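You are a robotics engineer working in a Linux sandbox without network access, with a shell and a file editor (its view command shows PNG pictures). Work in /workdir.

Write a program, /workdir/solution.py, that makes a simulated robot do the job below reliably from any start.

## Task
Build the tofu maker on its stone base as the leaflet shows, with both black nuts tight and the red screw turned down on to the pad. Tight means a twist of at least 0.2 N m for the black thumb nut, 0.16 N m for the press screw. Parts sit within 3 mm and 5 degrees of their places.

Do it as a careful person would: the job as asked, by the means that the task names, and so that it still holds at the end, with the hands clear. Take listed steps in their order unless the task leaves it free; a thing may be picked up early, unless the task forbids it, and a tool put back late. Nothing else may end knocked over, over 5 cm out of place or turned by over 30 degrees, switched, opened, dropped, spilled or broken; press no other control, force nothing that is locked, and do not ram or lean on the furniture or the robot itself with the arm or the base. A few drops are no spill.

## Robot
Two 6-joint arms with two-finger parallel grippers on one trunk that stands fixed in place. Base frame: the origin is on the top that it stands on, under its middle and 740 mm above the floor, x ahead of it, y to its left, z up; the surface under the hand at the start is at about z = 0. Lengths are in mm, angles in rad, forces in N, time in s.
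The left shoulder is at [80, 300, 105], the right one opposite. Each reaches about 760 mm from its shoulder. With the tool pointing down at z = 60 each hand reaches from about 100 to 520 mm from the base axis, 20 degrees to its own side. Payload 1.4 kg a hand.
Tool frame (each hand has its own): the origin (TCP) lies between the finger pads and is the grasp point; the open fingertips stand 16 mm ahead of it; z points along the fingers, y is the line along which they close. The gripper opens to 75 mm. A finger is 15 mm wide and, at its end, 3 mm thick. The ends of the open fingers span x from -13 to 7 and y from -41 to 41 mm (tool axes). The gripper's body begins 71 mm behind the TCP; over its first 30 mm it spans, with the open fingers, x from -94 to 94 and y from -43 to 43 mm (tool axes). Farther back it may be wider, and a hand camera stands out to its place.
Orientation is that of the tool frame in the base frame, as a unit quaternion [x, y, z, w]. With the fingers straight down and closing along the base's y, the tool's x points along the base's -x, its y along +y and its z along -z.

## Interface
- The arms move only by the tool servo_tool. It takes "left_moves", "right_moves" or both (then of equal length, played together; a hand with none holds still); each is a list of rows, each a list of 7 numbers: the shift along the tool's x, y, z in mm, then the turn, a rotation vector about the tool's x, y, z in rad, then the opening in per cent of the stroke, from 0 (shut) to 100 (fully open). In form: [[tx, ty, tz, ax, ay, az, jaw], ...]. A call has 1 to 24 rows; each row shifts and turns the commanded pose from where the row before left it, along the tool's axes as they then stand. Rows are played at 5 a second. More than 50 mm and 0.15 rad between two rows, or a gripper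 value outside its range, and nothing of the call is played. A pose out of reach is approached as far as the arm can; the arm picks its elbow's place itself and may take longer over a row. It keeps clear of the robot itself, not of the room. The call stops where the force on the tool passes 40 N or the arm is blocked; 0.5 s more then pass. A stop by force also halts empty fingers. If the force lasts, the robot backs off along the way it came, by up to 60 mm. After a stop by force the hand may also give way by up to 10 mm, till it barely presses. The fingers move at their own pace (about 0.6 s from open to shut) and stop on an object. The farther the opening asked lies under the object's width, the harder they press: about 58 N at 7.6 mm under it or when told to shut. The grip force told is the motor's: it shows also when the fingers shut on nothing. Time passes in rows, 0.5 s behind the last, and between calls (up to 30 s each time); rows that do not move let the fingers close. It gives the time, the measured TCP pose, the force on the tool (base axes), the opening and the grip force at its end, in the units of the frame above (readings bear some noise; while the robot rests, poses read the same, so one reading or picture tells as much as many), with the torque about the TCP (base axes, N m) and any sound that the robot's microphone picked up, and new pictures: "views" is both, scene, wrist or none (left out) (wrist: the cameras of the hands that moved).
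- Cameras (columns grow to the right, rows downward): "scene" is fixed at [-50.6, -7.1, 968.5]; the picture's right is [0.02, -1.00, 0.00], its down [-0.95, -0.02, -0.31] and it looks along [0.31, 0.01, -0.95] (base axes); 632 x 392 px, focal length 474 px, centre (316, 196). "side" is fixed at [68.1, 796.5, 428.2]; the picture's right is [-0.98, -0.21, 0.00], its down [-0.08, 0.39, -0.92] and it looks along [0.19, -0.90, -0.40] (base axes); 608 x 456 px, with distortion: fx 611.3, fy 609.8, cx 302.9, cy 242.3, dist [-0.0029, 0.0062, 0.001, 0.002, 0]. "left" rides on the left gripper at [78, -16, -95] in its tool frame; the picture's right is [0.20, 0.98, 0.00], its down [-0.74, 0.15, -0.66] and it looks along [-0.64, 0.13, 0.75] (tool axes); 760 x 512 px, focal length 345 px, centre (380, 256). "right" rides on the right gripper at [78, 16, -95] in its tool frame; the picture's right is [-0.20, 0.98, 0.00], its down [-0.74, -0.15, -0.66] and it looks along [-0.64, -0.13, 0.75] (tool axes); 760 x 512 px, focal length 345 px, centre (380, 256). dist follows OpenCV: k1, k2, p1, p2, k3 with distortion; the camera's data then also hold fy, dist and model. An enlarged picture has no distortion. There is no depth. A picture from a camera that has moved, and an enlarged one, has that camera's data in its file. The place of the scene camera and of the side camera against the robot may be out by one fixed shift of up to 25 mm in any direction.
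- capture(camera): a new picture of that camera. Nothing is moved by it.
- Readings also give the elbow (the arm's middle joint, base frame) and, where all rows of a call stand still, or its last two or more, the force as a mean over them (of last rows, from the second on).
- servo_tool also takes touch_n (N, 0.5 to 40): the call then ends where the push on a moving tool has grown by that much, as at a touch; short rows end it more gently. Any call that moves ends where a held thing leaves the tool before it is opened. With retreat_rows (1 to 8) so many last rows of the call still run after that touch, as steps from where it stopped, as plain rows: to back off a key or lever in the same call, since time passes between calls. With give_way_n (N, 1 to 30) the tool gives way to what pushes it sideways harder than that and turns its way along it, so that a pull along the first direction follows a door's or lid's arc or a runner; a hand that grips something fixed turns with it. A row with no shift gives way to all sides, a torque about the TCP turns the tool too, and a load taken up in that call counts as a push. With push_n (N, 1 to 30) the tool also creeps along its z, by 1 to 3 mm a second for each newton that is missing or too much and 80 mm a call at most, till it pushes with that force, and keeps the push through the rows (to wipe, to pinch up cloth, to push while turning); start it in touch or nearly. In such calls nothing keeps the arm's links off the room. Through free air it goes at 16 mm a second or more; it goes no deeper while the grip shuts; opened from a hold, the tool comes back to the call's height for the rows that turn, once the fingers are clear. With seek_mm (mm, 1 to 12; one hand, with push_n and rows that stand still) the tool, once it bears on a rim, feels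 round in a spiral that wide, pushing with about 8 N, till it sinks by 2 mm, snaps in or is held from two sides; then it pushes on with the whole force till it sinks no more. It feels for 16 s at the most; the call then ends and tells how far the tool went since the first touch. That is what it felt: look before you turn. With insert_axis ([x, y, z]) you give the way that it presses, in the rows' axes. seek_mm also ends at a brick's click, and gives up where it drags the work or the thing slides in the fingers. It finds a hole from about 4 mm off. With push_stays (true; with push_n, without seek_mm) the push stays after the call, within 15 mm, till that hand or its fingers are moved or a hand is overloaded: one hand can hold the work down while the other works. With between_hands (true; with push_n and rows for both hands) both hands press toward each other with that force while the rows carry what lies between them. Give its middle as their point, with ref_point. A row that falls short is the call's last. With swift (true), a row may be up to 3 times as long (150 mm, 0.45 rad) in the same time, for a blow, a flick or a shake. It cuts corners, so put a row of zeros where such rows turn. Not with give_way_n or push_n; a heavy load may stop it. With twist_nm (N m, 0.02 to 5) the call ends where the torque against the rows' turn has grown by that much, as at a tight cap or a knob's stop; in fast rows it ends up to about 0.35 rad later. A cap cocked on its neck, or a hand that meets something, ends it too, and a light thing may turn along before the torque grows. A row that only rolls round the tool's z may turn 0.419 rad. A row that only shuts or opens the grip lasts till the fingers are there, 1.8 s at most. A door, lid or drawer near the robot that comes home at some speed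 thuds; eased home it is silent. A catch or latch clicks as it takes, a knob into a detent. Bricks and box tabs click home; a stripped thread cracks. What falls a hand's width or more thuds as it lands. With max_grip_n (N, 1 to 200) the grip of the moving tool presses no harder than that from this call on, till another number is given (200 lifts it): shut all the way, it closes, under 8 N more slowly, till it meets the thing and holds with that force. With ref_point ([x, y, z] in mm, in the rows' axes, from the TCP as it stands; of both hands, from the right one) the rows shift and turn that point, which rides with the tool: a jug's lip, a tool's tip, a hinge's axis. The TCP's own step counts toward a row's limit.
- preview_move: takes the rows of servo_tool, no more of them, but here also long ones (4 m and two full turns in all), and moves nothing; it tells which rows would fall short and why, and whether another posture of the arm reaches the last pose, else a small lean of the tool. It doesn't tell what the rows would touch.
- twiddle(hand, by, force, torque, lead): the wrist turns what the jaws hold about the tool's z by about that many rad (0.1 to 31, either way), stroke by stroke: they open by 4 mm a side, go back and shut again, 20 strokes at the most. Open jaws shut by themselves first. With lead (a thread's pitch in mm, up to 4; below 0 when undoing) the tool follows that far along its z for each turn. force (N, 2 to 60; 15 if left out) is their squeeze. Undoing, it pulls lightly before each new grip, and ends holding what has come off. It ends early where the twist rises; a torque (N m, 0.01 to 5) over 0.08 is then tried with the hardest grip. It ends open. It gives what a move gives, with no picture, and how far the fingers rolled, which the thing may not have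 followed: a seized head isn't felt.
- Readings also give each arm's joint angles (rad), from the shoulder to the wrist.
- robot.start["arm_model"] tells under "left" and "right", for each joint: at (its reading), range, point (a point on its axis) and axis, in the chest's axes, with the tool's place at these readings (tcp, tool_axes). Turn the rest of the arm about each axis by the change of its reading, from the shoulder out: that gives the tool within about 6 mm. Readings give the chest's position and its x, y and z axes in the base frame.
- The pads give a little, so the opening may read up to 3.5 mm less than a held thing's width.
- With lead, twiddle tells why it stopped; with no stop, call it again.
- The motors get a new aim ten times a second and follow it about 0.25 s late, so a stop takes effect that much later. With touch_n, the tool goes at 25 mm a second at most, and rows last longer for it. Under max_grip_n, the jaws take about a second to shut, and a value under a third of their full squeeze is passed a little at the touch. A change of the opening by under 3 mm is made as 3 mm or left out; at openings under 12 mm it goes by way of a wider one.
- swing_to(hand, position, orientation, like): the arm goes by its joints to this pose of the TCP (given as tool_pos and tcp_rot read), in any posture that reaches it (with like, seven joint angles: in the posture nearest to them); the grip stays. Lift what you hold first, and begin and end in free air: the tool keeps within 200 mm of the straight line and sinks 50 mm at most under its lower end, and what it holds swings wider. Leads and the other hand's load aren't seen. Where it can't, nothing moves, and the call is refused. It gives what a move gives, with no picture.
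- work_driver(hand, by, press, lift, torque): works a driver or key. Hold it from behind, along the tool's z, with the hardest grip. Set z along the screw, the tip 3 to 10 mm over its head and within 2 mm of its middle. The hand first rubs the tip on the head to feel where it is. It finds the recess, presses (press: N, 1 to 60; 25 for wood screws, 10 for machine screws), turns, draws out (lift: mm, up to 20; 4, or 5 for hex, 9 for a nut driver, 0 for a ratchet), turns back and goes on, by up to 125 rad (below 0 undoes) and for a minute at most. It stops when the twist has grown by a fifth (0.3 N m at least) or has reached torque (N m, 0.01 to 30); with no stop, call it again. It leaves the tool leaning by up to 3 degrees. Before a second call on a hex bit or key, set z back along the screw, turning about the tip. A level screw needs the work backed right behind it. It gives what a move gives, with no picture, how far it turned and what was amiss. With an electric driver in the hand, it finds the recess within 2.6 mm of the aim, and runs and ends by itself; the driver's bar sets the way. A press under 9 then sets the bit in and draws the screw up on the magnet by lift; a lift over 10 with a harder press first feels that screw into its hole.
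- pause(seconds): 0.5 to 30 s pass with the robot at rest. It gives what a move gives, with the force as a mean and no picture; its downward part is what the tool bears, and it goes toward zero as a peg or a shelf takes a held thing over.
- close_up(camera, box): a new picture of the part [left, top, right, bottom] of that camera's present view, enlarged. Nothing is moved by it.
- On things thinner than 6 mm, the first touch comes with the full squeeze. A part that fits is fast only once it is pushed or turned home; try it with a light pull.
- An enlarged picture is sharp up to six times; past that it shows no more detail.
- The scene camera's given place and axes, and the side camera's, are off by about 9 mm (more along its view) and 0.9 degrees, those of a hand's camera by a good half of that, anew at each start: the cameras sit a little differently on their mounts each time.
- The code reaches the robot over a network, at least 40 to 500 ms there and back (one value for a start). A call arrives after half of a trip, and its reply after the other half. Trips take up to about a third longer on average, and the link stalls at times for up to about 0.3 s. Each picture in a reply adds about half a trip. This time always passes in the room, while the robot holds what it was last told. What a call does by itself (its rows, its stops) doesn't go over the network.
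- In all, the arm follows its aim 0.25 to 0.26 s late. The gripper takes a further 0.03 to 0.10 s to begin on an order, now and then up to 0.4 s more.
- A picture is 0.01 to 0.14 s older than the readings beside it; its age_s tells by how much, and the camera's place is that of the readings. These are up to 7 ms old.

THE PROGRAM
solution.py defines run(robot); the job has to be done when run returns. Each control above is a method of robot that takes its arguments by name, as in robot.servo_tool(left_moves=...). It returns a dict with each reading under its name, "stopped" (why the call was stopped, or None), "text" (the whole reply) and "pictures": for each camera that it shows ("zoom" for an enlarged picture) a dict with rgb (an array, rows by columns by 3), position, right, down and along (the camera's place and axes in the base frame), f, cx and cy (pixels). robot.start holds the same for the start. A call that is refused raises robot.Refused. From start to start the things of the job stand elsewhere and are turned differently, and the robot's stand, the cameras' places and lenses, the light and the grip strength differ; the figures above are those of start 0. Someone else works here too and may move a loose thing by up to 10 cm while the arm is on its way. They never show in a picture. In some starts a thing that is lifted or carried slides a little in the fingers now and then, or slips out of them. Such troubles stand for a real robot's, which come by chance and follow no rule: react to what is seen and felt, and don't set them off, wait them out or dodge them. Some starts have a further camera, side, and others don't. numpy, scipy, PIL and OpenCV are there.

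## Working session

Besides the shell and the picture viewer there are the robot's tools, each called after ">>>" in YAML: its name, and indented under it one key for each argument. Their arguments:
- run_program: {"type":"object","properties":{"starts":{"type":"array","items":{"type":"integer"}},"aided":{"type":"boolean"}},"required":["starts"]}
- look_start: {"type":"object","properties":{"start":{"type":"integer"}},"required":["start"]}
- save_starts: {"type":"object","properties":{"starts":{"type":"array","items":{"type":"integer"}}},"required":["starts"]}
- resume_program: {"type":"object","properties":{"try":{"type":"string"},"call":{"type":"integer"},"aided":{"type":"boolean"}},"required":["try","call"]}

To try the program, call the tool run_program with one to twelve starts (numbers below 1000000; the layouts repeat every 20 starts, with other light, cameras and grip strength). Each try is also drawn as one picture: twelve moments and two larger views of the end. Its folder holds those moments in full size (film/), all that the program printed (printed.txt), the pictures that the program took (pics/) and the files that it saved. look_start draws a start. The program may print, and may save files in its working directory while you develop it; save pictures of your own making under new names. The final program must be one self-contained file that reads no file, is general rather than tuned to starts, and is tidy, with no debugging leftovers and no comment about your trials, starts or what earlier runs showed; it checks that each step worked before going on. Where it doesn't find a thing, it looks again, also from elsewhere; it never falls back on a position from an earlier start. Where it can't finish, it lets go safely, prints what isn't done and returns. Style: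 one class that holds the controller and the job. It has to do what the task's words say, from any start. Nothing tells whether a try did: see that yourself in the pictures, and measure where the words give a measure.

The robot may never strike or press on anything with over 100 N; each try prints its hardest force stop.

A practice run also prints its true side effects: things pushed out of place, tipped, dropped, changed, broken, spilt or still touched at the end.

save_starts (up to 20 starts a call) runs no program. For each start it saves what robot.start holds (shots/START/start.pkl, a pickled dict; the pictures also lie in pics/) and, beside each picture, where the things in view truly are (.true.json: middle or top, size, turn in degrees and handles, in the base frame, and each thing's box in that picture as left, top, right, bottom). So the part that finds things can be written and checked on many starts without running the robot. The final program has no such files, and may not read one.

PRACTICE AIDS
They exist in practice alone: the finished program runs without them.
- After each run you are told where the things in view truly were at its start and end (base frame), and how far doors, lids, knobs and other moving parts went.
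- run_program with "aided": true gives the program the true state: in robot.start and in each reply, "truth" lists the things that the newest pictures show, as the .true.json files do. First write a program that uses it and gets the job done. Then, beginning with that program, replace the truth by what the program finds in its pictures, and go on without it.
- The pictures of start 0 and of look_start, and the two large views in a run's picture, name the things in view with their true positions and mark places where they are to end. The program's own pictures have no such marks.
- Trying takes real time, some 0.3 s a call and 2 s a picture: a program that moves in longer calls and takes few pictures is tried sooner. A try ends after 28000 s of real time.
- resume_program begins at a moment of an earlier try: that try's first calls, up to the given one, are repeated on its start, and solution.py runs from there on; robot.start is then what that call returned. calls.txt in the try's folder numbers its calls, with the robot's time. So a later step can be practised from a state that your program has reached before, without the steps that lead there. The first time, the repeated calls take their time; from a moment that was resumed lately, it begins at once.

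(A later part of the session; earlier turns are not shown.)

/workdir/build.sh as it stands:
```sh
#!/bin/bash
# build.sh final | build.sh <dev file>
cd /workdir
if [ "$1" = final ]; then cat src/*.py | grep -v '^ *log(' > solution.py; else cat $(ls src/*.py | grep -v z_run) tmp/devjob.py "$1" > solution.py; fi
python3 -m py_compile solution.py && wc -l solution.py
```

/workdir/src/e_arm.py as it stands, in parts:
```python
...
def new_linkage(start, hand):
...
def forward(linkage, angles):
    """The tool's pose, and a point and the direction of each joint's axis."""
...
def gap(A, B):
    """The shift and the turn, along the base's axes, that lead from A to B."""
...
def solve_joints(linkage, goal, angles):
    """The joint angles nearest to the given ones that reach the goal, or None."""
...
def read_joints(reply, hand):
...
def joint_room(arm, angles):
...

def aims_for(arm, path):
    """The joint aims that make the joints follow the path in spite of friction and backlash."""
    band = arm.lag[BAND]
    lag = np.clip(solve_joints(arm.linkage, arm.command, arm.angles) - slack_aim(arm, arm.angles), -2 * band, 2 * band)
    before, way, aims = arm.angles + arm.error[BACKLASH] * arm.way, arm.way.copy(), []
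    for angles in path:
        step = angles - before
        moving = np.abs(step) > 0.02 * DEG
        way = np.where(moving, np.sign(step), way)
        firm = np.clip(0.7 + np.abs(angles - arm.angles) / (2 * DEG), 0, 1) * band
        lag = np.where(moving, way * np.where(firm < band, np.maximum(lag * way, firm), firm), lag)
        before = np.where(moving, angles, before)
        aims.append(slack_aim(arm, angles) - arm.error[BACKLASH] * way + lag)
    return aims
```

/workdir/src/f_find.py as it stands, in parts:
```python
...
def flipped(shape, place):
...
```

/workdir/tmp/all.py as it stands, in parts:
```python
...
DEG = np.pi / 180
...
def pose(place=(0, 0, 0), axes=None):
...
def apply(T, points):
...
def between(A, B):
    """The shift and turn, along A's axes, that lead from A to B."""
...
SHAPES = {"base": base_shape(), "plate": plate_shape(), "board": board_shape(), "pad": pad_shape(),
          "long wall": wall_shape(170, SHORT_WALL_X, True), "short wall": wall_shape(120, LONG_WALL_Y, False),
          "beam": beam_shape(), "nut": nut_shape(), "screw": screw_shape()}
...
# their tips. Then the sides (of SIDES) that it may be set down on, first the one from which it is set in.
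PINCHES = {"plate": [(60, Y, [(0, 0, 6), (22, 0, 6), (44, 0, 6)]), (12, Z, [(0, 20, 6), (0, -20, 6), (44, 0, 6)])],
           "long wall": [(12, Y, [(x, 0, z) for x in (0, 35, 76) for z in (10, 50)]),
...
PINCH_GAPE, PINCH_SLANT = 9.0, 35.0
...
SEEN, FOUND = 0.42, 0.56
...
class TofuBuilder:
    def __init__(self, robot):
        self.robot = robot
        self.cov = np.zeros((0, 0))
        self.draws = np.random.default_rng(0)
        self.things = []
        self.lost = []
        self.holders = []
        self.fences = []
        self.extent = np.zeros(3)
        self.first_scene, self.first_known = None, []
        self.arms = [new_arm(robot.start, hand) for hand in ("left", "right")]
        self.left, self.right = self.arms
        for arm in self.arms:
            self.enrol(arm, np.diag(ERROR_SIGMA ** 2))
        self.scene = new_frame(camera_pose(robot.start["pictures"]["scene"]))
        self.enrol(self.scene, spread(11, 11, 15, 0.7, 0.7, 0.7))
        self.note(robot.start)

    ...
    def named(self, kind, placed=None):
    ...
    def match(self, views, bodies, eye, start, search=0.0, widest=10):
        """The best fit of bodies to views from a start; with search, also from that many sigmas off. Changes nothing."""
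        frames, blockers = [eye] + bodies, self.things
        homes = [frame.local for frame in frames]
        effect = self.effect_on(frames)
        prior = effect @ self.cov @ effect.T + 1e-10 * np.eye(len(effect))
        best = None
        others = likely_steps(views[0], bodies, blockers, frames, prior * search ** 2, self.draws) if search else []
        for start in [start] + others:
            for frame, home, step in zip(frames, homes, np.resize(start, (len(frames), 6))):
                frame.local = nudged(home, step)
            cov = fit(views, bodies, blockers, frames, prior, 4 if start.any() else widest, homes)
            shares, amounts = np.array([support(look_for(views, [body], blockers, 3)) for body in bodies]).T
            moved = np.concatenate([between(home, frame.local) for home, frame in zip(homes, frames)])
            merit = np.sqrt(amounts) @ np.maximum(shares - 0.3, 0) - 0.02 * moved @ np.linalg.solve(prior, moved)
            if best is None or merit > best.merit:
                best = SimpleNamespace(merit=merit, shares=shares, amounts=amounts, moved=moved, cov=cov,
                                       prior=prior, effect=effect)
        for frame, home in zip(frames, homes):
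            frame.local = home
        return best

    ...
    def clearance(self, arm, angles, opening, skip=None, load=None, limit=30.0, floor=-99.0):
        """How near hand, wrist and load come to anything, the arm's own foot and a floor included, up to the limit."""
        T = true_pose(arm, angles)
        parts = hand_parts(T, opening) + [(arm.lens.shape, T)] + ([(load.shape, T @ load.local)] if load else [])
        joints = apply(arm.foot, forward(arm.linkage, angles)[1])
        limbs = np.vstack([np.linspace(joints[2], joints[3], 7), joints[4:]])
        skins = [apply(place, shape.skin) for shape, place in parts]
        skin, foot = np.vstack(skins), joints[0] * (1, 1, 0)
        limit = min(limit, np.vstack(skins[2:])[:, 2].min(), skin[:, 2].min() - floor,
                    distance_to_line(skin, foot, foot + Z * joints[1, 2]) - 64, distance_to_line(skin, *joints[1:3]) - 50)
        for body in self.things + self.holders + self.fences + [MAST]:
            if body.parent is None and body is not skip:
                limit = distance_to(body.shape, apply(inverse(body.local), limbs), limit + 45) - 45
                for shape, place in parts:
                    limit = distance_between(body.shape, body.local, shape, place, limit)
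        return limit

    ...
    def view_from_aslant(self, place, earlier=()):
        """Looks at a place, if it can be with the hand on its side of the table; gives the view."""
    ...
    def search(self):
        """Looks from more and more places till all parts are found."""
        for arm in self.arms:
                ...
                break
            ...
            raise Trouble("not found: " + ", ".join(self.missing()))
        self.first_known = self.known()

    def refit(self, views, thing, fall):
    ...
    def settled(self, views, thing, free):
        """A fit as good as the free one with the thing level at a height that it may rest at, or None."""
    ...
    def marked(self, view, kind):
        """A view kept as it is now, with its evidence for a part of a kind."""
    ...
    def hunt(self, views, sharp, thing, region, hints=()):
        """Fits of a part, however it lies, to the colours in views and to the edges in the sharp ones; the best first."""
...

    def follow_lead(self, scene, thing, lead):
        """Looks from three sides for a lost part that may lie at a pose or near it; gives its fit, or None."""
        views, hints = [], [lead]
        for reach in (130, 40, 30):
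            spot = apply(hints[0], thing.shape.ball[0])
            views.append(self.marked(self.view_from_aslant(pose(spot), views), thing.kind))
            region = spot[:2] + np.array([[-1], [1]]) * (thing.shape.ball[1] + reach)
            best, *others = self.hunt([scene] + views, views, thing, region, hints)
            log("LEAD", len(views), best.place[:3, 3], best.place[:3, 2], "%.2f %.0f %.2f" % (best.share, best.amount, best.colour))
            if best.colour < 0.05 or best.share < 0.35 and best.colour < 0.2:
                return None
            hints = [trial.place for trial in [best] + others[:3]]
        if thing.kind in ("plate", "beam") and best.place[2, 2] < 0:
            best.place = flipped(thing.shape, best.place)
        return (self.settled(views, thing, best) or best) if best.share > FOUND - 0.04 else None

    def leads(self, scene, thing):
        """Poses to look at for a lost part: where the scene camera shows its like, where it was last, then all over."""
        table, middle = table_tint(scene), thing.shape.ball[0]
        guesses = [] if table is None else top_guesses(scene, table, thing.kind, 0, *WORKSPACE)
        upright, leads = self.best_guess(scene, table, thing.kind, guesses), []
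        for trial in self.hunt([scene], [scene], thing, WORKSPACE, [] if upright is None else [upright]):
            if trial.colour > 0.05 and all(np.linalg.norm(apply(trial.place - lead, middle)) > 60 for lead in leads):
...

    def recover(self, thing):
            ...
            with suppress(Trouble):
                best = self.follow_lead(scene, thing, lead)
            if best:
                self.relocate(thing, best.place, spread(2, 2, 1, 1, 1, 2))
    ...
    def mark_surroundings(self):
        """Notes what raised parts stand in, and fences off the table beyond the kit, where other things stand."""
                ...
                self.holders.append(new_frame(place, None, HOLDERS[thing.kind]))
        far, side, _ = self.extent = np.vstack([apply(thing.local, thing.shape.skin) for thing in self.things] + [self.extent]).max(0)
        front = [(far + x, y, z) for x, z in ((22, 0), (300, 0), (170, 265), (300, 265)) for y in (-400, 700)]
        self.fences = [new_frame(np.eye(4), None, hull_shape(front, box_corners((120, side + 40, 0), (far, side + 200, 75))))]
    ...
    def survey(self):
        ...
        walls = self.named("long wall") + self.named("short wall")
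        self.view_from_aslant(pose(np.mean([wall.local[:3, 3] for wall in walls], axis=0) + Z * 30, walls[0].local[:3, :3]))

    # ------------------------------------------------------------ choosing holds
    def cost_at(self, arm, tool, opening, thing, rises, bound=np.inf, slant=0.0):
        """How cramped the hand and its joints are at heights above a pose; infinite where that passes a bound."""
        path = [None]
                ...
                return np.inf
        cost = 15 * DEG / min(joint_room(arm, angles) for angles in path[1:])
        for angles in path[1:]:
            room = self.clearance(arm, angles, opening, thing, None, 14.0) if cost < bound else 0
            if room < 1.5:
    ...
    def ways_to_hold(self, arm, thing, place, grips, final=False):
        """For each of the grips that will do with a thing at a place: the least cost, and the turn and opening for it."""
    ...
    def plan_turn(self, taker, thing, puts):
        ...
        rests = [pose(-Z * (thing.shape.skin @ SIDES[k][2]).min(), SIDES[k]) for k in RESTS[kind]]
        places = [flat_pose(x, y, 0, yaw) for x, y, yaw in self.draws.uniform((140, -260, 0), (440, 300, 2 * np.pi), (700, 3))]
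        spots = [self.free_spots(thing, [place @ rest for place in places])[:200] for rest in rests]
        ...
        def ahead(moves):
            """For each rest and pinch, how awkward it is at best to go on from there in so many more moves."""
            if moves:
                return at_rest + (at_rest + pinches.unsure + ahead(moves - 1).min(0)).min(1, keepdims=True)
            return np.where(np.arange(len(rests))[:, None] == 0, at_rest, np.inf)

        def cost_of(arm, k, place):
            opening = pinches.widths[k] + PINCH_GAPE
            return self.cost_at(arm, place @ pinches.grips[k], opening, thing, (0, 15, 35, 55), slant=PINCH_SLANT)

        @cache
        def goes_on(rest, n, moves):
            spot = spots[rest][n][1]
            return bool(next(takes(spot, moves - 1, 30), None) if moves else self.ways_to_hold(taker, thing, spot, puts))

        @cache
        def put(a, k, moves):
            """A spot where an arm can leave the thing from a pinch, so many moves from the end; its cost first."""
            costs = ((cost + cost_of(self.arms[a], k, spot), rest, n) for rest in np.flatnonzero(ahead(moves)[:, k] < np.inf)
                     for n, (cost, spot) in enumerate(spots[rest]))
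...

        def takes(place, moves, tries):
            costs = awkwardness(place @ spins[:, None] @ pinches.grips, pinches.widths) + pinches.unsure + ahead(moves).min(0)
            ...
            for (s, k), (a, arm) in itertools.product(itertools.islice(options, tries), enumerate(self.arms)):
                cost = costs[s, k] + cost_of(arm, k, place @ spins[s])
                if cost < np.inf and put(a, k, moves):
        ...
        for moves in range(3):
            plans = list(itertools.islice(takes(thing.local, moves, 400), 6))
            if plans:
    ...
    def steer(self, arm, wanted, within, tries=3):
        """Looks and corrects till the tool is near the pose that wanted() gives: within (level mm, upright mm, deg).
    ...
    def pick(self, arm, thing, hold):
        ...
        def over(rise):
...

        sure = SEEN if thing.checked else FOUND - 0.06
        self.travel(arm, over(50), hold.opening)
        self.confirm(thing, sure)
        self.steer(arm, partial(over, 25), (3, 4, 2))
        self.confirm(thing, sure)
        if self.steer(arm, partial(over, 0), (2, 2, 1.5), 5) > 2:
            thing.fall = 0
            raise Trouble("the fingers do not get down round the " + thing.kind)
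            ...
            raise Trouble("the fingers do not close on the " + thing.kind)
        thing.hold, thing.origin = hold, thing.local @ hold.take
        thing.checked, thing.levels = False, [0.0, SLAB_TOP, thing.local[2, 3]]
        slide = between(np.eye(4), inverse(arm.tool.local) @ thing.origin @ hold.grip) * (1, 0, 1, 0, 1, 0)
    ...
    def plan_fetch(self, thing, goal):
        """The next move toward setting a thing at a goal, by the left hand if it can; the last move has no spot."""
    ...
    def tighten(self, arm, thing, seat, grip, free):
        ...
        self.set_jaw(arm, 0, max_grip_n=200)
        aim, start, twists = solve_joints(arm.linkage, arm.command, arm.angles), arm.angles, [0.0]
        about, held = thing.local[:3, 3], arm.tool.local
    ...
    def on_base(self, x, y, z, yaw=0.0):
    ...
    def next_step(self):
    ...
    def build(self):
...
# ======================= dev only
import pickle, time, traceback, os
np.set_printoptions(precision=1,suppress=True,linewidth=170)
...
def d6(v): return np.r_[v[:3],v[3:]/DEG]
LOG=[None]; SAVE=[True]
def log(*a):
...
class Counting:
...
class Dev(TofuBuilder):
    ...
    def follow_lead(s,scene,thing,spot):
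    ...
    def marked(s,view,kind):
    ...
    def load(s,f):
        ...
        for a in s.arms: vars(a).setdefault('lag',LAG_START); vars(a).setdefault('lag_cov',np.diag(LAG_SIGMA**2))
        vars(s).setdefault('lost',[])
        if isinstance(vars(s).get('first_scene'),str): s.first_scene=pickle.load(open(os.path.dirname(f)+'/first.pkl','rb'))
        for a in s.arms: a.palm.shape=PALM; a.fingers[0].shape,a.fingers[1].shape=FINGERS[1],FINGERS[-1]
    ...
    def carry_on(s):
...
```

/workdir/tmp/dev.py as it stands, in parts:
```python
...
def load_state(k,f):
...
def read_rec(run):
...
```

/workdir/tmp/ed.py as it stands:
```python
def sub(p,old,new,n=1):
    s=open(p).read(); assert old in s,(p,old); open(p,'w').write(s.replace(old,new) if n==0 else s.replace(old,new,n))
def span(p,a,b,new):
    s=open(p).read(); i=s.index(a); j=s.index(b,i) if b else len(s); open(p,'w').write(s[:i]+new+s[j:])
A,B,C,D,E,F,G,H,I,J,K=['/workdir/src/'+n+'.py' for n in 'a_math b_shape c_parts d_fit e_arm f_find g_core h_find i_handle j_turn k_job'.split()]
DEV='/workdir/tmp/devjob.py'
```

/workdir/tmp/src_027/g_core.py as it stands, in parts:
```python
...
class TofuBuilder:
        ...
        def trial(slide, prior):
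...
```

```bash
cd /workdir; tail -22 runs/034_start0/log.txt | cut -c1-170; echo ======; grep -n -E "MOVE|TROUBLE|TEXT|turn plan|FOUND" runs/034_start2/log.txt | tail -42 | cut -c1-330
```

```text
                                                                   ~~~~~~~~~~~~~~~~~~~^^^^^^^^^^^^^^^^^^
  File "solution.py", line 1746, in follow_lead
    views.append(self.marked(self.view_from_aslant(pose(spot), views), thing.kind))
                             ~~~~~~~~~~~~~~~~~~~~~^^^^^^^^^^^^^^^^^^^
  File "solution.py", line 1638, in view_from_aslant
    self.travel(arm, goal, 45)
    ~~~~~~~~~~~^^^^^^^^^^^^^^^
  File "solution.py", line 1561, in travel
    self.go(arm, goal, jaw, look=True)
    ~~~~~~~^^^^^^^^^^^^^^^^^^^^^^^^^^^
  File "solution.py", line 1551, in go
    self.follow(arm, np.array([arm.angles] + leg[1:]), 25.0 if arm.held else 35.0, look and last)
    ~~~~~~~~~~~^^^^^^^^^^^^^^^^^^^^^^^^^^^^^^^^^^^^^^^^^^^^^^^^^^^^^^^^^^^^^^^^^^^^^^^^^^^^^^^^^^
  File "solution.py", line 2436, in follow
    r=super().follow(arm,path,*a,**k)
  File "solution.py", line 1449, in follow
    aims = aims_for(arm, paced(arm, path, pace))
  File "solution.py", line 858, in aims_for
    lag = np.clip(solve_joints(arm.linkage, arm.command, arm.angles) - slack_aim(arm, arm.angles), -2 * band, 2 * band)
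                  ~~~~~~~~~~~~~~~~~~~~~~~~~~~~~~~~~~~~~~~~~~~~~~~~~~~^~~~~~~~~~~~~~~~~~~~~~~~~~~~
TypeError: unsupported operand type(s) for -: 'NoneType' and 'float'
END 787 2003.3 336.748020517
======
203:FOUND plate [250.6 -85.3   0.3] z axis [-0.0, 0.0, 1.0] 0.75 (3 -0 0)
205:MOVE plate right 60 0.0 [-12.   0.  20.] (array([210., -60.,   0.]), array([0., 0., 1.]))
244:MOVE plate left 60 0.0 [ 0.  0. 20.] None
284:MOVE long wall right 12 0.0 [ 0.  0. 53.] (array([210.,   0.,   0.]), array([0., 0., 1.]))
326:MOVE long wall left 12 0.0 [ 0.  0. 53.] None
364:MOVE long wall right 12 0.0 [20.  0. 53.] (array([210., -40.,   0.]), array([0., 0., 1.]))
399:MOVE long wall left 12 0.0 [-20.   0.  53.] None
436:MOVE short wall right 12 0.0 [ 0.  0. 58.] (array([210.,   0.,   0.]), array([0., 0., 1.]))
471:MOVE short wall left 12 0.0 [-10.   0.  58.] None
483:  #188 TEXT ['heard: thud']
485:TROUBLE 188 let go
578:FOUND short wall [213.7 -35.7   6. ] z axis [0.71, 0.7, 0.0] 0.81 (2 -1 -0 tilt90)
580:turn plan 1 [23.6, 25.1, 22.4, 22.8, 26.9, 23.5]
581:MOVE short wall left 61.0 35.0 [ 0.  15.7  8.7] (array([205.3, -27. ,   6. ]), array([ 0.4, -0.9,  0. ]))
618:turn plan 1 [22.1, 28.9, 23.3, 22.8, 30.0, 27.4]
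619:MOVE short wall right 61.0 35.0 [  0. -13.  19.] (array([155.1, -56.6,   6. ]), array([-0.2, -1. ,  0. ]))
658:turn plan 0 [30.8, 30.0]
659:MOVE short wall right 16.5 35.0 [ 51.8 -11.5  23.1] (array([320.1, -96.4,   0. ]), array([0., 0., 1.]))
666:  #252 TEXT ["right hand out of reach, approached as far as the arm can: row 2 (row 2: the arm would meet the robot's body; short by 5.0 mm and 0.0 rad)"]
667:TROUBLE 252 the right arm was stopped: out of reach
669:turn plan 0 [32.1]
670:MOVE short wall right 16.5 35.0 [ 51.8 -13.7  25.2] (array([338.1, -77.8,   0. ]), array([0., 0., 1.]))
676:  #256 TEXT ["right hand out of reach, approached as far as the arm can: row 2 (row 2: the arm would meet the robot's body; short by 7.0 mm and 0.0 rad)"]
677:TROUBLE 256 the right arm was stopped: out of reach
679:turn plan 0 [29.9, 33.5]
680:MOVE short wall right 16.5 35.0 [51.8 13.7 25.2] (array([ 148.6, -249.3,    0. ]), array([0., 0., 1.]))
695:TROUBLE 265 the right arm finds no clear way
735:turn plan 0 [27.5, 31.3, 27.9]
736:MOVE short wall right 16.5 35.0 [ 51.8 -11.5  23.1] (array([ 305.7, -115.7,    0. ]), array([0., 0., 1.]))
743:  #298 TEXT ["right hand out of reach, approached as far as the arm can: row 2 (row 2: the arm would meet the robot's body; short by 5.0 mm and 0.0 rad)"]
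744:TROUBLE 298 the right arm was stopped: out of reach
746:turn plan 0 [28.1]
747:MOVE short wall right 16.5 35.0 [ 51.8 -13.7  25.2] (array([ 371.4, -114.1,    0. ]), array([0., 0., 1.]))
753:  #302 TEXT ["right hand out of reach, approached as far as the arm can: row 3 (row 3: the arm would meet the robot's body; short by 6.0 mm and 0.0 rad)"]
754:TROUBLE 302 the right arm was stopped: out of reach
756:turn plan 0 [26.4, 28.6]
757:MOVE short wall right 16.5 35.0 [51.8 13.7 25.2] (array([408.8, -37.6,   0. ]), array([0., 0., 1.]))
775:TROUBLE 311 the fingers do not get down round the short wall
787:turn plan 0 [28.4, 29.7, 27.3]
788:MOVE short wall right 16.5 35.0 [ 51.8 -13.7  25.2] (array([304.4, -86.7,   0. ]), array([0., 0., 1.]))
795:  #322 TEXT ["right hand out of reach, approached as far as the arm can: row 2 (row 2: the arm would meet the robot's body; short by 4.0 mm and 0.0 rad)"]
796:TROUBLE 322 the right arm was stopped: out of reach
```

```bash
cd /workdir && ls runs/034_start1/ | tr '\n' ' '; python3 -c "
import cv2,glob
f=sorted(glob.glob('runs/034_start1/h*.jpg'))[0]; im=cv2.imread(f); h,w=im.shape[:2]; w//=3
import numpy as np
cv2.imwrite('tmp/m.png',np.hstack([im[40:340,k*w+180:k*w+580] for k in range(3)]))"
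```

```text
calls.txt film film.png first.pkl h0032.jpg h0032.pkl log.txt o0008.jpg o0009.jpg o0011.jpg o0014.jpg o0015.jpg o0016.jpg o0017.jpg o0019.jpg o0030.jpg o0031.jpg o0032.jpg o0033.jpg o0036.jpg o0038.jpg o0039.jpg o0040.jpg o0043.jpg o0045.jpg o0046.jpg o0047.jpg o0048.jpg o0049.jpg o0052.jpg pics printed.txt rec.pkl s0011.pkl s0023.pkl s0032.pkl s0036.pkl s0039.pkl s0043.pkl s0046.pkl s0048.pkl solution.py 
```

View /workdir/tmp/m.png

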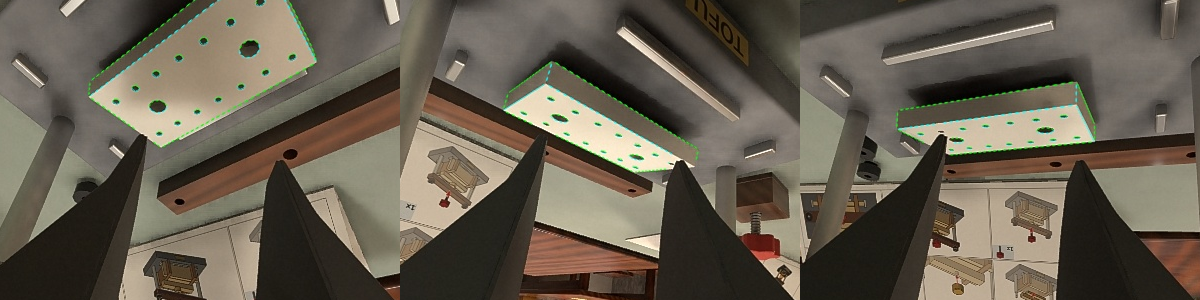

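```bash
cd /workdir && grep -B14 -m1 "^Traceback" runs/034_start0/log.txt | cut -c1-200; grep -h "meet the robot\|would meet" runs/03[2-4]*/log.txt | sed 's/.*(row [0-9]*: //; s/; short.*//' | sort | uniq -c; sed -n 660,666p runs/034_start2/log.txt | cut -c1-150; sed -n 681,695p runs/034_start2/log.txt | cut -c1-150; cd tmp; cat > t6.py <<'EOF'
from dev import *
SAVE[0]=False; LOG[0]=open('/dev/null','w')
for run in sorted(glob.glob('/workdir/runs/03[34]_*')):
    rec=read_rec(run[14:]); st=rec[0][2]
    for n,(m,a,r) in enumerate(rec):
        if isinstance(r,dict) and 'would meet' in r.get('text',''):
            h='right' if 'right_moves' in a else 'left'; L=new_linkage(st,h); q=read_joints(r,h); T,P,_=forward(L,q)
            print(run[14:],n,h,'q',(q/DEG).round(),'tcp',T[:3,3].round(),'z',T[:3,2].round(2).tolist(),'x',T[:3,0].round(2).tolist(),'\n    joints',P[1:].round().astype(int).tolist(),'cam',apply(T,(86,0,-105)).round())
EOF
python3 t6.py
```

```text
   hunt [231.6 328.1  28.1] [-0.3  0.9 -0.2] 0.16 22 0.05
   hunt [150.8 359.6  32.9] [ 0.8  0.5 -0.3] 0.14 20 0.07
   hunt [201.8 315.4  12.1] [0.2 1.  0.1] 0.16 22 0.07
   hunt [206.4 432.9  47.7] [ 0.1 -1.  -0.3] 0.16 26 -0.31
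   hunt [164.5 352.3  23.8] [ 0.9  0.4 -0. ] 0.14 20 -0.16
   hunt [183.8 320.5   9.4] [0.4 0.9 0.2] 0.17 21 -0.07
   hunt [212.  384.9   2.1] [0.  0.1 1. ] 0.16 26 -0.33
   hunt [212.1 385.1   2.2] [0.  0.1 1. ] 0.13 22 -0.33
   hunt [212.9 385.8   1.9] [-0.  0.  1.] 0.11 19 -0.32
LEAD 2 [212.3 386.   68.2] [-0.  0. -1.] 0.74 129 0.18
#785 left at [187.6 381.6 246.7] miss [-2.4 -1.3  0.8  0.3 -0.   0.6] F [ 0.  -1.3 -1.9]
#786 left at [156.  341.9 245.7] miss [ 1.5  1.1  1.8 -0.  -0.4  0.1] F [-2.9  0.   1.8]
  #787 TEXT ["left hand out of reach, approached as far as the arm can: row 4 (row 4: the arm can't take that pose from this posture; short by 4.0 mm and 0.035 rad)"]
FOLLOW screw [300. 320.  10.] [0. 0. 1.]
Traceback (most recent call last):
PICK right short wall [155.7 -56.4   6. ]
#247 left at [181.  -64.8 225.3] miss [ 1.7 -0.5 -0.5  0.1  0.1  0.4] F [ 1.9 -2.3  1.1]
#249 left at [287.8 370.8 226.3] miss [ 2.2 -0.8 -1.5 -0.2  0.1 -0.1] F [3.4 0.6 2.6]
#250 right at [ 96.7 -93.6 225.6] miss [-1.4  1.5 -0.2 -0.4 -0.   0.4] F [ 2.1 -0.1 -0.1]
  #251 t=604.2 cpu0.5 seen B64(1 1 -0) Bm57(1 1 -0) Bd75(0 0 0) L52(1 -0 0) L48(1 0 0) Pd78(1 0 -0) N75(2 -0 -0) P70(0 0 -0) S82(2 -1 -0 tilt90)
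#251 right at [ 92.4 -92.4  56.4] miss [ 0.9  0.   0.1  0.4 -0.2  0. ] F [ 0.2 -0.9  2.4]
  #252 TEXT ["right hand out of reach, approached as far as the arm can: row 2 (row 2: the arm would meet the robot's body; short by 5.0 mm and 0.0 ra
PICK right short wall [155.7 -56.4   5.8]
#257 right at [ 92.5 -92.7 156.2] miss [ 1.3 -0.3  3.5  0.4  0.1 -0.7] F [ 0.2 -0.9 -3.2]
#258 right at [ 196.2 -115.8  158. ] miss [-0.2  0.2  1.7  0.5 -0.1  0.3] F [-3.1  0.2 -5.7]
  #259 t=623.5 cpu0.9 seen B61(1 0 -0) Bm71(1 1 -0) Bd82(1 0 0) L55(1 -0 0) L45(1 0 0) S93(2 -1 0) Sc39! Pd62(1 0 -0) N69(2 0 -0) N70(2 -0 -0) S82(2 -
#259 right at [ 196.5 -115.3   60.1] miss [-0.1  0.7 -0.1  0.3 -0.   0.1] F [-0.9  0.5  1.6]
  #260 t=626.1 cpu0.6 seen B58(1 0 -0) Bm56(1 1 -0) Bd80(1 0 0) L37! Sc38! Pd72(1 0 -0) N68(2 0 -0) N69(2 -0 -0) S82(2 -1 -0 tilt90)
#260 right at [ 198.1 -109.9   36.6] miss [ 0.   0.1  0.8  0.   0.2 -0.3] F [ 0.6 -1.9  1.7]
  #261 t=628.6 cpu0.7 seen B59(1 0 -0) Bm62(1 1 -0) Bd78(1 -0 0) L51(1 0 0) Sc38! Pd76(1 0 -0) N66(2 0 -0) N63(2 -0 -0) S80(2 -1 -0 tilt90)
#261 right at [201.5 -91.1  18.3] miss [-1.1 -0.8  1.   0.3  0.2 -0.1] F [ 1.1 -1.4  1.5]
  #263 held short wall 0.82 op 15.5 grip 52.7 [-0.2  0.2  0.2  0.2 -0.1  0.4] (2 -0 -0 tilt90) 
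  #263 t=632.9 cpu0.3 seen B70(1 0 -0) Bm69(1 1 -0) Bd78(1 -0 0) L59(1 -0 0) N64(2 0 -0) N71(2 -0 -0)
#263 right at [201.9 -91.9  51.9] miss [-1.2  1.   0.8 -0.1 -0.1  0.1] F [-0.6  1.7 -2.6]
#264 right at [201.5 -93.  223.6] miss [ 0.9  1.   1.3 -0.1  0.1 -0. ] F [-0.4 -0.8 -3.5]
#265 right at [ 290.2 -368.2  224.5] miss [-0.2 -1.7  0.5 -0.1 -0.  -0.5] F [-2.2  0.8 -3.2]
TROUBLE 265 the right arm finds no clear way
033_start3 111 left q [83. 41. 27. 71. 90.  4.] tcp [ 121. -219.  236.] z [0.08, -0.64, -0.77] x [-0.16, 0.75, -0.64] 
    joints [[63, 280, 105], [84, 107, 303], [109, -98, 448], [118, -175, 417], [117, -168, 364]] cam [ 99. -87. 261.]
034_start2 252 right q [ 91. -46. 156.  21.  99.  11.] tcp [ 75. -68.  69.] z [0.15, 0.74, -0.66] x [-0.18, -0.63, -0.75] 
    joints [[60, -280, 105], [62, -469, 289], [59, -219, 260], [59, -137, 240], [64, -137, 188]] cam [  44. -200.   73.]
034_start2 256 right q [ 91. -46. 156.  22.  99.  11.] tcp [ 75. -71.  68.] z [0.15, 0.74, -0.66] x [-0.17, -0.64, -0.75] 
    joints [[60, -280, 105], [63, -471, 287], [58, -220, 260], [57, -139, 240], [63, -139, 187]] cam [  44. -203.   73.]
034_start2 298 right q [ 89. -44. 156.  19.  99.  10.] tcp [ 80. -62.  69.] z [0.16, 0.74, -0.65] x [-0.18, -0.63, -0.76] 
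    joints [[60, -280, 105], [59, -463, 296], [61, -213, 260], [62, -131, 241], [67, -131, 188]] cam [  47. -194.   73.]
034_start2 302 right q [ 90. -45. 156.  20.  99.  10.] tcp [ 80. -65.  69.] z [0.16, 0.74, -0.65] x [-0.18, -0.63, -0.76] 
    joints [[60, -280, 105], [59, -466, 293], [61, -216, 260], [61, -134, 241], [67, -134, 188]] cam [  47. -197.   73.]
034_start2 322 right q [ 89. -42. 155.  18.  98.   9.] tcp [ 82. -58.  69.] z [0.16, 0.74, -0.65] x [-0.17, -0.63, -0.76] 
    joints [[60, -280, 105], [56, -458, 300], [62, -209, 260], [64, -127, 241], [69, -127, 188]] cam [  50. -190.   73.]
```

```bash
cd /workdir && ls -l --time-style=+%H:%M runs/034_start*/first.pkl runs/034_start*/film.png | awk '{print $6,$7}' | tr '\n' ' '; cat > tmp/e45.py <<'EOF'
from ed import *
sub(E,'''def aims_for(arm, path):''','''def present_aim(arm):
    """The joint aims of the commanded pose."""
    aim = solve_joints(arm.linkage, arm.command, arm.angles)
    return arm.angles if aim is None else aim


def aims_for(arm, path):''')
sub(E,"np.clip(solve_joints(arm.linkage, arm.command, arm.angles) - slack_aim","np.clip(present_aim(arm) - slack_aim")
sub(J,"solve_joints(arm.linkage, arm.command, arm.angles), arm.angles, [0.0]","present_aim(arm), arm.angles, [0.0]")
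sub(G,'''        limit = min(limit, np.vstack(skins[2:])[:, 2].min(), skin[:, 2].min() - floor,
''','''        limit = min(limit, np.vstack(skins[2:])[:, 2].min(), skin[:, 2].min() - floor, np.hypot(*skins[2].T[:2]).min() - 78,
''')
sub(G,'[(0, 0, 6), (22, 0, 6), (44, 0, 6)]), (12, Z','[(x, 0, 6) for x in (0, 14, 28, 42, 53)]), (12, Z')
span(H,'    def follow_lead(','    def leads(','''    def follow_lead(self, scene, thing, lead):
        """Looks from three sides for a lost part that may lie at a pose or near it; gives its fit, or None."""
        views, hints, best = [], [lead], None
        for reach in (130, 40, 30):
            spot = apply(hints[0], thing.shape.ball[0])
            try:
                views.append(self.marked(self.view_from_aslant(pose(spot), views), thing.kind))
            except Trouble:
                break
            region = spot[:2] + np.array([[-1], [1]]) * (thing.shape.ball[1] + reach)
            best, *others = self.hunt([scene] + views, views, thing, region, hints)
            log("LEAD", len(views), best.place[:3, 3], best.place[:3, 2], "%.2f %.0f %.2f" % (best.share, best.amount, best.colour))
            if best.colour < 0.05 or best.share < 0.35 and best.colour < 0.2:
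                return None
            hints = [trial.place for trial in [best] + others[:3]]
        if len(views) < 2 or best.share < FOUND - 0.04:
            return None
        if thing.kind in ("plate", "beam") and best.place[2, 2] < 0:
            best.place = flipped(thing.shape, best.place)
        return self.settled(views, thing, best) or best

''')
sub(H,'''            best = None
            with suppress(Trouble):
                best = self.follow_lead(scene, thing, lead)
''','''            best = self.follow_lead(scene, thing, lead)
''')
sub(H,'''        far, side, _ = self.extent = np.vstack([apply(thing.local, thing.shape.skin) for thing in self.things] + [self.extent]).max(0)
''','''        first, now = (np.vstack([apply(place, SHAPES[kind].skin) for kind, place in known]).max(0)
                      for known in (self.first_known, self.known()))
        far, side, _ = np.maximum(first, now - (10, 25, 0))
''')
sub(G,"        self.extent = np.zeros(3)\n","        self.failed = []\n")
sub(H,"        self.first_known = self.known()\n","")
sub(H,'''walls[0].local[:3, :3]))''','''walls[0].local[:3, :3]))
        self.first_known = self.known()''')
# ---- planner
sub(I,'''        cost = 15 * DEG / min(joint_room(arm, angles) for angles in path[1:])
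''','''        cost = 15 * DEG / min(joint_room(arm, angles) for angles in path[1:])
        cost += 6 * sum(np.linalg.norm(gap(tool, tried) * (1, 1, 1, 60, 60, 60)) < 15 for tried in self.failed)
''')
sub(I,'''        """How cramped the hand and its joints are at heights above a pose; infinite where that passes a bound."""''',
'''        """How cramped the hand and its joints are at heights above a pose, and how often that has failed; infinite
        where that passes a bound."""''')
sub(I,'''        sure = SEEN if thing.checked else FOUND - 0.06
        self.travel''','''        sure = SEEN if thing.checked else FOUND - 0.06
        self.failed.append(over(0))
        self.travel''')
sub(I,'''        thing.hold, thing.origin = hold, thing.local @ hold.take
''','''        self.failed.pop()
        thing.hold, thing.origin = hold, thing.local @ hold.take
''')
sub(I,'''        if self.steer(arm, partial(over, 0), (2, 2, 1.5), 5) > 2:
''','''        if self.steer(arm, partial(over, -1 if hold.slant else 0), (2, 2, 1.5), 5) > 2.3:
''')
sub(I,"self.draws.uniform((140, -260, 0), (440, 300, 2 * np.pi), (700, 3))","self.draws.uniform((185, -210, 0), (440, 230, 2 * np.pi), (700, 3))")
sub(I,'''        def cost_of(arm, k, place):
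            opening = pinches.widths[k] + PINCH_GAPE
            return self.cost_at(arm, place @ pinches.grips[k], opening, thing, (0, 15, 35, 55), slant=PINCH_SLANT)
''','''        def cost_of(arm, k, place, bound):
            opening = pinches.widths[k] + PINCH_GAPE
            return self.cost_at(arm, place @ pinches.grips[k], opening, thing, (4, 15, 35, 55), bound, PINCH_SLANT)
''')
sub(I,'''            return bool(next(takes(spot, moves - 1, 30), None) if moves else self.ways_to_hold(taker, thing, spot, puts))
''','''            if moves:
                return any(takes(spot, moves - 1, 30, 7))
            return any(way.cost < 15 for way in self.ways_to_hold(taker, thing, spot, puts).values())
''')
sub(I,"cost_of(self.arms[a], k, spot), rest, n)","cost_of(self.arms[a], k, spot, 9), rest, n)")
sub(I,"def takes(place, moves, tries):","def takes(place, moves, tries, bound):")
sub(I,"cost_of(arm, k, place @ spins[s])","cost_of(arm, k, place @ spins[s], bound)")
sub(I,"takes(thing.local, moves, 400)","takes(thing.local, moves, 600, np.inf)")
sub(DEV,"        vars(s).setdefault('lost',[])\n","        vars(s).setdefault('lost',[]); vars(s).setdefault('failed',[])\n        if not vars(s).get('first_known'): s.first_known=[(t.kind,t.local) for t in pickle.load(open(sorted(glob.glob(os.path.dirname(f)+'/s*.pkl'))[0],'rb'))['things']]\n")
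sub(DEV,"traceback, os","traceback, os, glob")
EOF
cd tmp && python3 e45.py && cat > t7.py <<'EOF'
from dev import *
SAVE[0]=False; LOG[0]=sys.stdout
def walk(s,thing,place):
    t0=time.time(); out=[]
    try:
        for _ in range(5):
            m=s.plan_fetch(thing,place())
            if m.spot is None: out.append(f'final {m.arm.hand[0]} {m.hold.cost:.0f}'); break
            a=thing.local@m.hold.take@m.hold.grip; b=m.spot@m.hold.grip
            lean=lambda t:int(np.degrees(np.arctan2(-t[2,0],-t[2,2])))
            out.append(f'{m.arm.hand[0]} w{m.hold.width:.0f} {lean(a)}>{lean(b)} tip{apply(m.hold.grip,Z*16).round()} @{m.spot[0,3]:.0f},{m.spot[1,3]:.0f} c{m.cost:.0f}'); thing.local=m.spot
    except Trouble as e: out.append('FAIL')
    return ' | '.join(out)+' %.0fs'%(time.time()-t0)
if __name__=='__main__':
  for f in sys.argv[1:]:
    s=load_state(0,f+'.pkl'); s.mark_surroundings(); kind,place=s.next_step()
    thing=min(s.named(kind,False),key=lambda t:(t.hold is None,t.local[2,2])); print(f,kind,d6(between(s.on_base(0,0,0),thing.local)))
    print(walk(s,thing,place))
EOF
OMP_NUM_THREADS=1 python3 t7.py 034_start1/s0036 032_start127/s0024 032_start138/s0316
```

```text
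00:00 runs/034_start0/film.png 23:44 runs/034_start0/first.pkl 00:00 runs/034_start1/film.png 23:43 runs/034_start1/first.pkl 00:00 runs/034_start10/film.png 23:43 runs/034_start10/first.pkl 00:00 runs/034_start2/film.png 23:43 runs/034_start2/first.pkl 00:00 runs/034_start3/film.png 23:44 runs/034_start3/first.pkl 00:00 runs/034_start4/film.png 23:43 runs/034_start4/first.pkl 00:00 runs/034_start6/film.png 23:44 runs/034_start6/first.pkl 00:00 runs/034_start9/film.png 23:44 runs/034_start9/first.pkl 034_start1/s0036 plate [  -2.7  -12.1   38.2    0.7   19.9 -177.8]
turn plan 0 [24.6, 26.1, 26.4, 28.3]
l w60 15>15 tip[53.  0.  6.] @218,-91 c25 | final l 9 7s
032_start127/s0024 plate [   2.1  -12.8   39.1    0.3   18.8 -178.4]
turn plan 0 [27.8, 25.2, 24.2]
l w60 -15>-16 tip[52.  0.  9.] @231,-104 c24 | final l 8 6s
032_start138/s0316 pad [-153.3  171.6   -0.3    0.1   -0.   -89.5]
final l 3 1s
```

```bash
cd /workdir && grep -l "carry_on\|\.load(" tmp/*.py | tr '\n' ' '; tail -8 runs/031_start72/solution.py; sed -n 30,38p runs/034_start1/calls.txt
```

```text
tmp/all.py tmp/col.py tmp/det2.py tmp/dev.py tmp/devjob.py tmp/dims0.py tmp/dims1.py tmp/e42.py tmp/e45.py tmp/err0.py tmp/err1.py tmp/fing0.py tmp/fing1.py tmp/fr0.py tmp/hunt.py tmp/k1.py tmp/kin.py tmp/knob.py tmp/lag3.py tmp/lst.py tmp/prev1.py tmp/prev2.py tmp/r2.py tmp/rec.py tmp/sw.py tmp/t1.py tmp/t4.py tmp/t8.py tmp/t9.py         try: robot.capture(camera='side')
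        except Exception as e: print(e)
        robot.capture(camera='right')
        return
    s=Dev(robot)
    try: s.build()
    except Exception as e: traceback.print_exc(file=LOG[0]); print('CRASH',s.robot.n,repr(e))
    log('END',s.robot.n,s.robot.last['t'],time.process_time())
30 68.2 s servo_tool
31 74.0 s servo_tool
32 80.5 s servo_tool
33 95.6 s servo_tool
34 97.5 s servo_tool
35 101.0 s servo_tool
36 102.2 s servo_tool
37 113.9 s servo_tool
38 118.0 s servo_tool
```

```bash
cd /workdir && cat tmp/r2.py | head -20; cat > res.sh <<'EOF'
#!/bin/bash
# res.sh <run> <call> : dev build that resumes from a dump
cd /workdir
cat > tmp/res.py <<EOT
def run(robot):
    s=Dev.__new__(Dev); s.robot=Counting(robot); s.load('/workdir/runs/$1/s%04d.pkl'%$2)
    steps=[${3:-99}]; adv=s.advance
    def advance():
        r=adv(); steps[0]-=1; return r and steps[0]>0
    s.advance=advance
    try: s.carry_on()
    except Exception as e: traceback.print_exc(file=LOG[0]); print('CRASH',s.robot.n,repr(e))
    log('END',s.robot.n,s.robot.last['t'],time.process_time())
EOT
./build.sh tmp/res.py
EOF
chmod +x res.sh; ./res.sh 034_start1 36 1
```

```text
import sys; sys.path.insert(0,'tmp')
from kin import *
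st=pickle.load(open('shots/0/start.pkl','rb'))
K={h:Kin(st,h) for h in('left','right')}
k=K['left']
np.set_printoptions(precision=2,suppress=True,linewidth=150)
print('min radial lean (deg) needed; rows z, cols r; roll 0 / 60 / 90')
rs=(100,150,200,250,290,320,350,390,420,450,480,520)
print('    ',rs)
for z in (10,60,100,140,160,180,200,220,250,280):
    row=[]
    for r in rs:
        o=[]
        for roll in (0,60,90):
            best='--'
            for pit in range(0,62,2):
                T=down((60+r,300,z),0,pit)@pose(rot([0,0,np.radians(roll)]))
                if k.ik(T)[1]<0.1: best=pit;break
            o.append(str(best))
        row.append('/'.join(o))
2506 solution.py
```

>>> resume_program:
  try: "034_start1"
  call: 36
  aided: true

```text
start 1: the program ran to its end; ended at 152 s after 17 calls; force stops 0; side effects: none; picture: runs/035_start1/film.png
truly, at the start (base frame, mm): tofu maker base middle [331.0, 126.0, 88.0], turned -90.0 degrees; drain plate middle [260.0, -80.0, 6.0], turned -102.0 degrees; long mould wall middle [324.0, -277.0, 40.0], turned -2.0 degrees; short mould wall middle [327.0, -189.0, 40.0], turned -2.0 degrees; long mould wall middle [323.0, -321.0, 40.0], turned -2.0 degrees; short mould wall middle [325.0, -233.0, 40.0], turned -2.0 degrees; pressing board middle [185.0, 210.0, 20.0], turned -74.0 degrees; pressure pad middle [181.0, -17.0, 8.0], turned -82.0 degrees; cross beam middle [449.0, 133.0, 10.0], turned -89.0 degrees; black thumb nut middle [405.0, -52.0, 8.0], turned -109.0 degrees; black thumb nut middle [456.0, -91.0, 8.0], turned -97.0 degrees; press screw middle [365.0, 339.0, 41.0], turned -98.0 degrees; screw stand middle [365.0, 339.0, 16.0], turned -98.0 degrees; drying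 rack middle [325.0, -255.0, 10.0], turned -2.0 degrees; green leaf glass middle [305.0, 460.0, 38.0], turned -90.0 degrees; amber tea flask middle [210.0, 460.0, 33.0], turned -90.0 degrees
truly, at the end (base frame, mm): tofu maker base middle [331.0, 126.0, 88.0], turned -90.0 degrees; drain plate middle [320.0, 129.0, 45.0], turned -90.0 degrees; long mould wall middle [324.0, -277.0, 40.0], turned -2.0 degrees; short mould wall middle [327.0, -189.0, 40.0], turned -1.0 degrees; long mould wall middle [323.0, -321.0, 40.0], turned -2.0 degrees; short mould wall middle [325.0, -233.0, 40.0], turned -2.0 degrees; pressing board middle [185.0, 210.0, 20.0], turned -74.0 degrees; pressure pad middle [181.0, -17.0, 8.0], turned -82.0 degrees; cross beam middle [449.0, 133.0, 10.0], turned -89.0 degrees; black thumb nut middle [405.0, -52.0, 8.0], turned -109.0 degrees; black thumb nut middle [456.0, -91.0, 8.0], turned -97.0 degrees; press screw middle [365.0, 339.0, 41.0], turned -98.0 degrees; green leaf glass middle [305.0, 460.0, 38.0], turned -90.0 degrees; screw stand middle [365.0, 339.0, 16.0], turned -98.0 degrees; amber tea flask middle [210.0, 460.0, 33.0], turned -90.0 degrees; drying rack middle [325.0, -255.0, 10.0], turned -2.0 degrees
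the plate slipped out of the left hand; trying again
CRASH 53 KeyError('scene')
```

```bash
cd /workdir && grep -v "hunt\|guess" runs/035_start1/log.txt | head -50 | cut -c1-210; ls runs/035_start1/*.jpg
```

```text
#37 left at [393.2  48.9 134.2] miss [-0.2 -0.6  6.3 -0.7 -1.  -0.1] F [ 3.2 -2.1 -0.1]
  #38 t=107.8 cpu0.3 seen B66(1 0 -0) Bm97(1 -0 -0) L97(0 0 -0) L93(-0 -0 -1) S77(-0 0 -0) S75(1 0 -0) P85!
#38 left at [330.8 141.8 140.3] miss [ 0.9  0.5  0.3 -0.1 -0.1 -0.1] F [ 2.1 -2.5  1.1]
INSPECT plate 0.89 143 [-0.  -0.7  0.6 -0.5  0.5 -0. ] [0.89]
  #39 t=112.3 cpu0.3 seen B72(1 0 -0) Bm94(1 -0 -0) Bd68(0 1 -0) Sc44(1 -0 0) N82(-0 -0 -0) P85!
#39 left at [268.6  80.  115.4] miss [ 0.5 -0.4 -0.8 -0.2 -0.1  0.3] F [ 0.9 -1.3  1.3]
INSPECT plate 0.89 254 [ 0.  -0.7  0.6 -0.3  0.2  0. ] [0.89]
  #39 t=112.3 cpu0.2 seen B72(1 0 -0) Bm94(1 -0 -0) Bd69(1 1 -0) Sc42(1 -0 0) N82(-0 -0 -0) P90(1 -0 -0 tilt13)
INSTALL plate call 39 t 112.3 cpu 2
turn plan 0 [23.6, 25.6, 25.1, 27.4, 35.0]
MOVE plate left 60 35.0 [57.4  0.  21.4] (array([217.6, -90.6,   0. ]), array([0., 0., 1.]))
PICK left plate [343.8 122.7  38.9]
#40 left at [267.7  80.  165.9] miss [ 0.6 -0.4 -0.3 -0.1 -0.1  0.2] F [-1.7  3.5 -2.5]
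#41 left at [354.4 191.1 165. ] miss [ 0.7 -1.7  0.6 -0.2 -0.1 -0.1] F [-1.3  0.1 -0.5]
  #42 t=128.2 cpu0.6 seen B69(0 0 -0) Bm96(1 -0 -0) Bd86(0 1 -0) L83(0 0 -0) L74(-0 0 -0) S77(-0 0 -0) S75(1 0 -0) N90(-0 -0 -0) N83(0 -1 -0) P92(1 -0 0 tilt13)
#42 left at [356.9 189.7 108.3] miss [-0.7 -0.5  0.  -0.2  0.1 -0.2] F [-4.1  0.6 -1.5]
  #43 t=130.7 cpu0.5 seen B70(1 0 -0) Bm96(1 -0 -0) Bd87(0 1 -0) L79(0 0 -0) L80(-0 0 -0) S75(-0 1 -0) S71(0 0 -0) N87(-0 -0 -0) N84(0 -1 -0) P91(1 -0 0 tilt13)
#43 left at [353.3 185.7  83.8] miss [-1.   1.   0.  -0.   0.2  0.1] F [-0.6  0.1  1.9]
  #44 t=133.2 cpu0.5 seen B68(1 0 -0) Bm97(1 -0 -0) Bd87(0 1 -0) L71(0 0 -0) L62(-0 0 -0) S70(-1 1 -0) S68(0 0 -0) N92(-0 -0 -0) N85(0 -1 -0) P90(1 -0 0 tilt13)
#44 left at [348.2 180.   61.5] miss [-1.3  0.  -2.3  0.3  0.3  0.2] F [2.9 0.5 4. ]
  #45 t=134.8 cpu0.4 seen B69(1 0 0) Bm96(1 -0 -0) Bd88(1 1 -0) L76(0 0 -0) L61(-0 0 -0) S70(-0 1 -0) S71(0 0 -0) N93(-0 -0 -0) N84(0 -1 -0) P89(1 -1 0 tilt13)
#45 left at [348.  179.8  61.5] miss [-0.5 -0.1 -2.3 -0.1  0.2 -0.1] F [2.4 1.  5.2]
  #46 t=136.3 cpu0.4 seen B70(1 0 0) Bm96(1 -0 -0) Bd88(1 1 -0) L73(0 0 -0) L58(-0 0 -0) S71(-0 1 -0) S64(0 0 -0) N92(-0 -0 -0) N85(0 -1 -0) P90(1 -1 0 tilt13)
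#46 left at [347.9 179.5  61.4] miss [-0.9  0.1 -2.1  0.   0.5 -0.4] F [2.  0.7 5.5]
  #47 t=137.9 cpu0.4 seen B69(1 0 0) Bm97(1 -0 -0) Bd88(1 1 -0) L68(0 0 -0) L64(-0 0 -0) S72(-1 1 -0) S69(0 0 -0) N92(-0 -0 -0) N85(0 -1 -0) P90(1 -1 0 tilt13)
#47 left at [347.9 179.7  61.4] miss [-0.3 -0.2 -2.3 -0.   0.3 -0.3] F [0.  2.1 5.4]
  #48 t=139.5 cpu0.4 seen B69(1 0 0) Bm97(1 -0 -0) Bd88(1 1 -0) L74(0 0 -0) L61(-0 0 -0) S73(-1 1 -0) S67(0 0 -0) N92(-0 -0 -0) N85(0 -1 -0) P90(1 -1 0 tilt13)
#48 left at [348.  179.5  61.3] miss [-1.   0.2 -2.1 -0.   0.4 -0.2] F [1.  1.8 7.2]
  #50 held plate 0.87 op 58.4 grip 52.0 [-0.3  0.   0.1  0.1 -0.2  0.4] (0 1 0 tilt13) 
  #50 t=143.5 cpu0.4 seen B70(1 0 0) Bm97(1 -0 -0) Bd87(1 1 -0) L81(0 0 -0) L82(-0 0 -0) S76(-0 1 -0) S80(0 0 -0) N89(-0 -0 -0) N80(0 -1 -0)
#50 left at [348.1 177.4  90.8] miss [-0.1 -0.1  3.9 -0.  -0.3  0.3] F [-1.4 -0.6 -2.7]
  #51 TEXT ['stopped in row 5 (left hand): the held thing left the tool; the commanded pose is now the measured one']
TROUBLE 51 the plate slipped out of the left hand
#52 left at [350.4 177.5 225.9] miss [-1.4  0.4 -0.9  0.2  0.4  0.1] F [1.7 0.  1.3]
#53 left at [290.  371.6 226. ] miss [-0.1 -1.4 -1.  -0.   0.2  0.1] F [3.3 0.6 3.1]
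Traceback (most recent call last):
  File "solution.py", line 2504, in run
    try: s.carry_on()
         ~~~~~~~~~~^^
  File "solution.py", line 2497, in carry_on
    s.build()
    ~~~~~~~^^
  File "solution.py", line 2378, in build
    if all(self.persist(self.advance) for _ in range(2 * len(KIT))):
       ~~~^^^^^^^^^^^^^^^^^^^^^^^^^^^^^^^^^^^^^^^^^^^^^^^^^^^^^^^^^
  File "solution.py", line 2378, in <genexpr>
    if all(self.persist(self.advance) for _ in range(2 * len(KIT))):
           ~~~~~~~~~~~~^^^^^^^^^^^^^^
  File "solution.py", line 2360, in persist
    return action()
runs/035_start1/o0038.jpg
runs/035_start1/o0039.jpg
runs/035_start1/o0042.jpg
runs/035_start1/o0043.jpg
runs/035_start1/o0044.jpg
runs/035_start1/o0045.jpg
runs/035_start1/o0046.jpg
runs/035_start1/o0047.jpg
runs/035_start1/o0048.jpg
runs/035_start1/o0050.jpg
```

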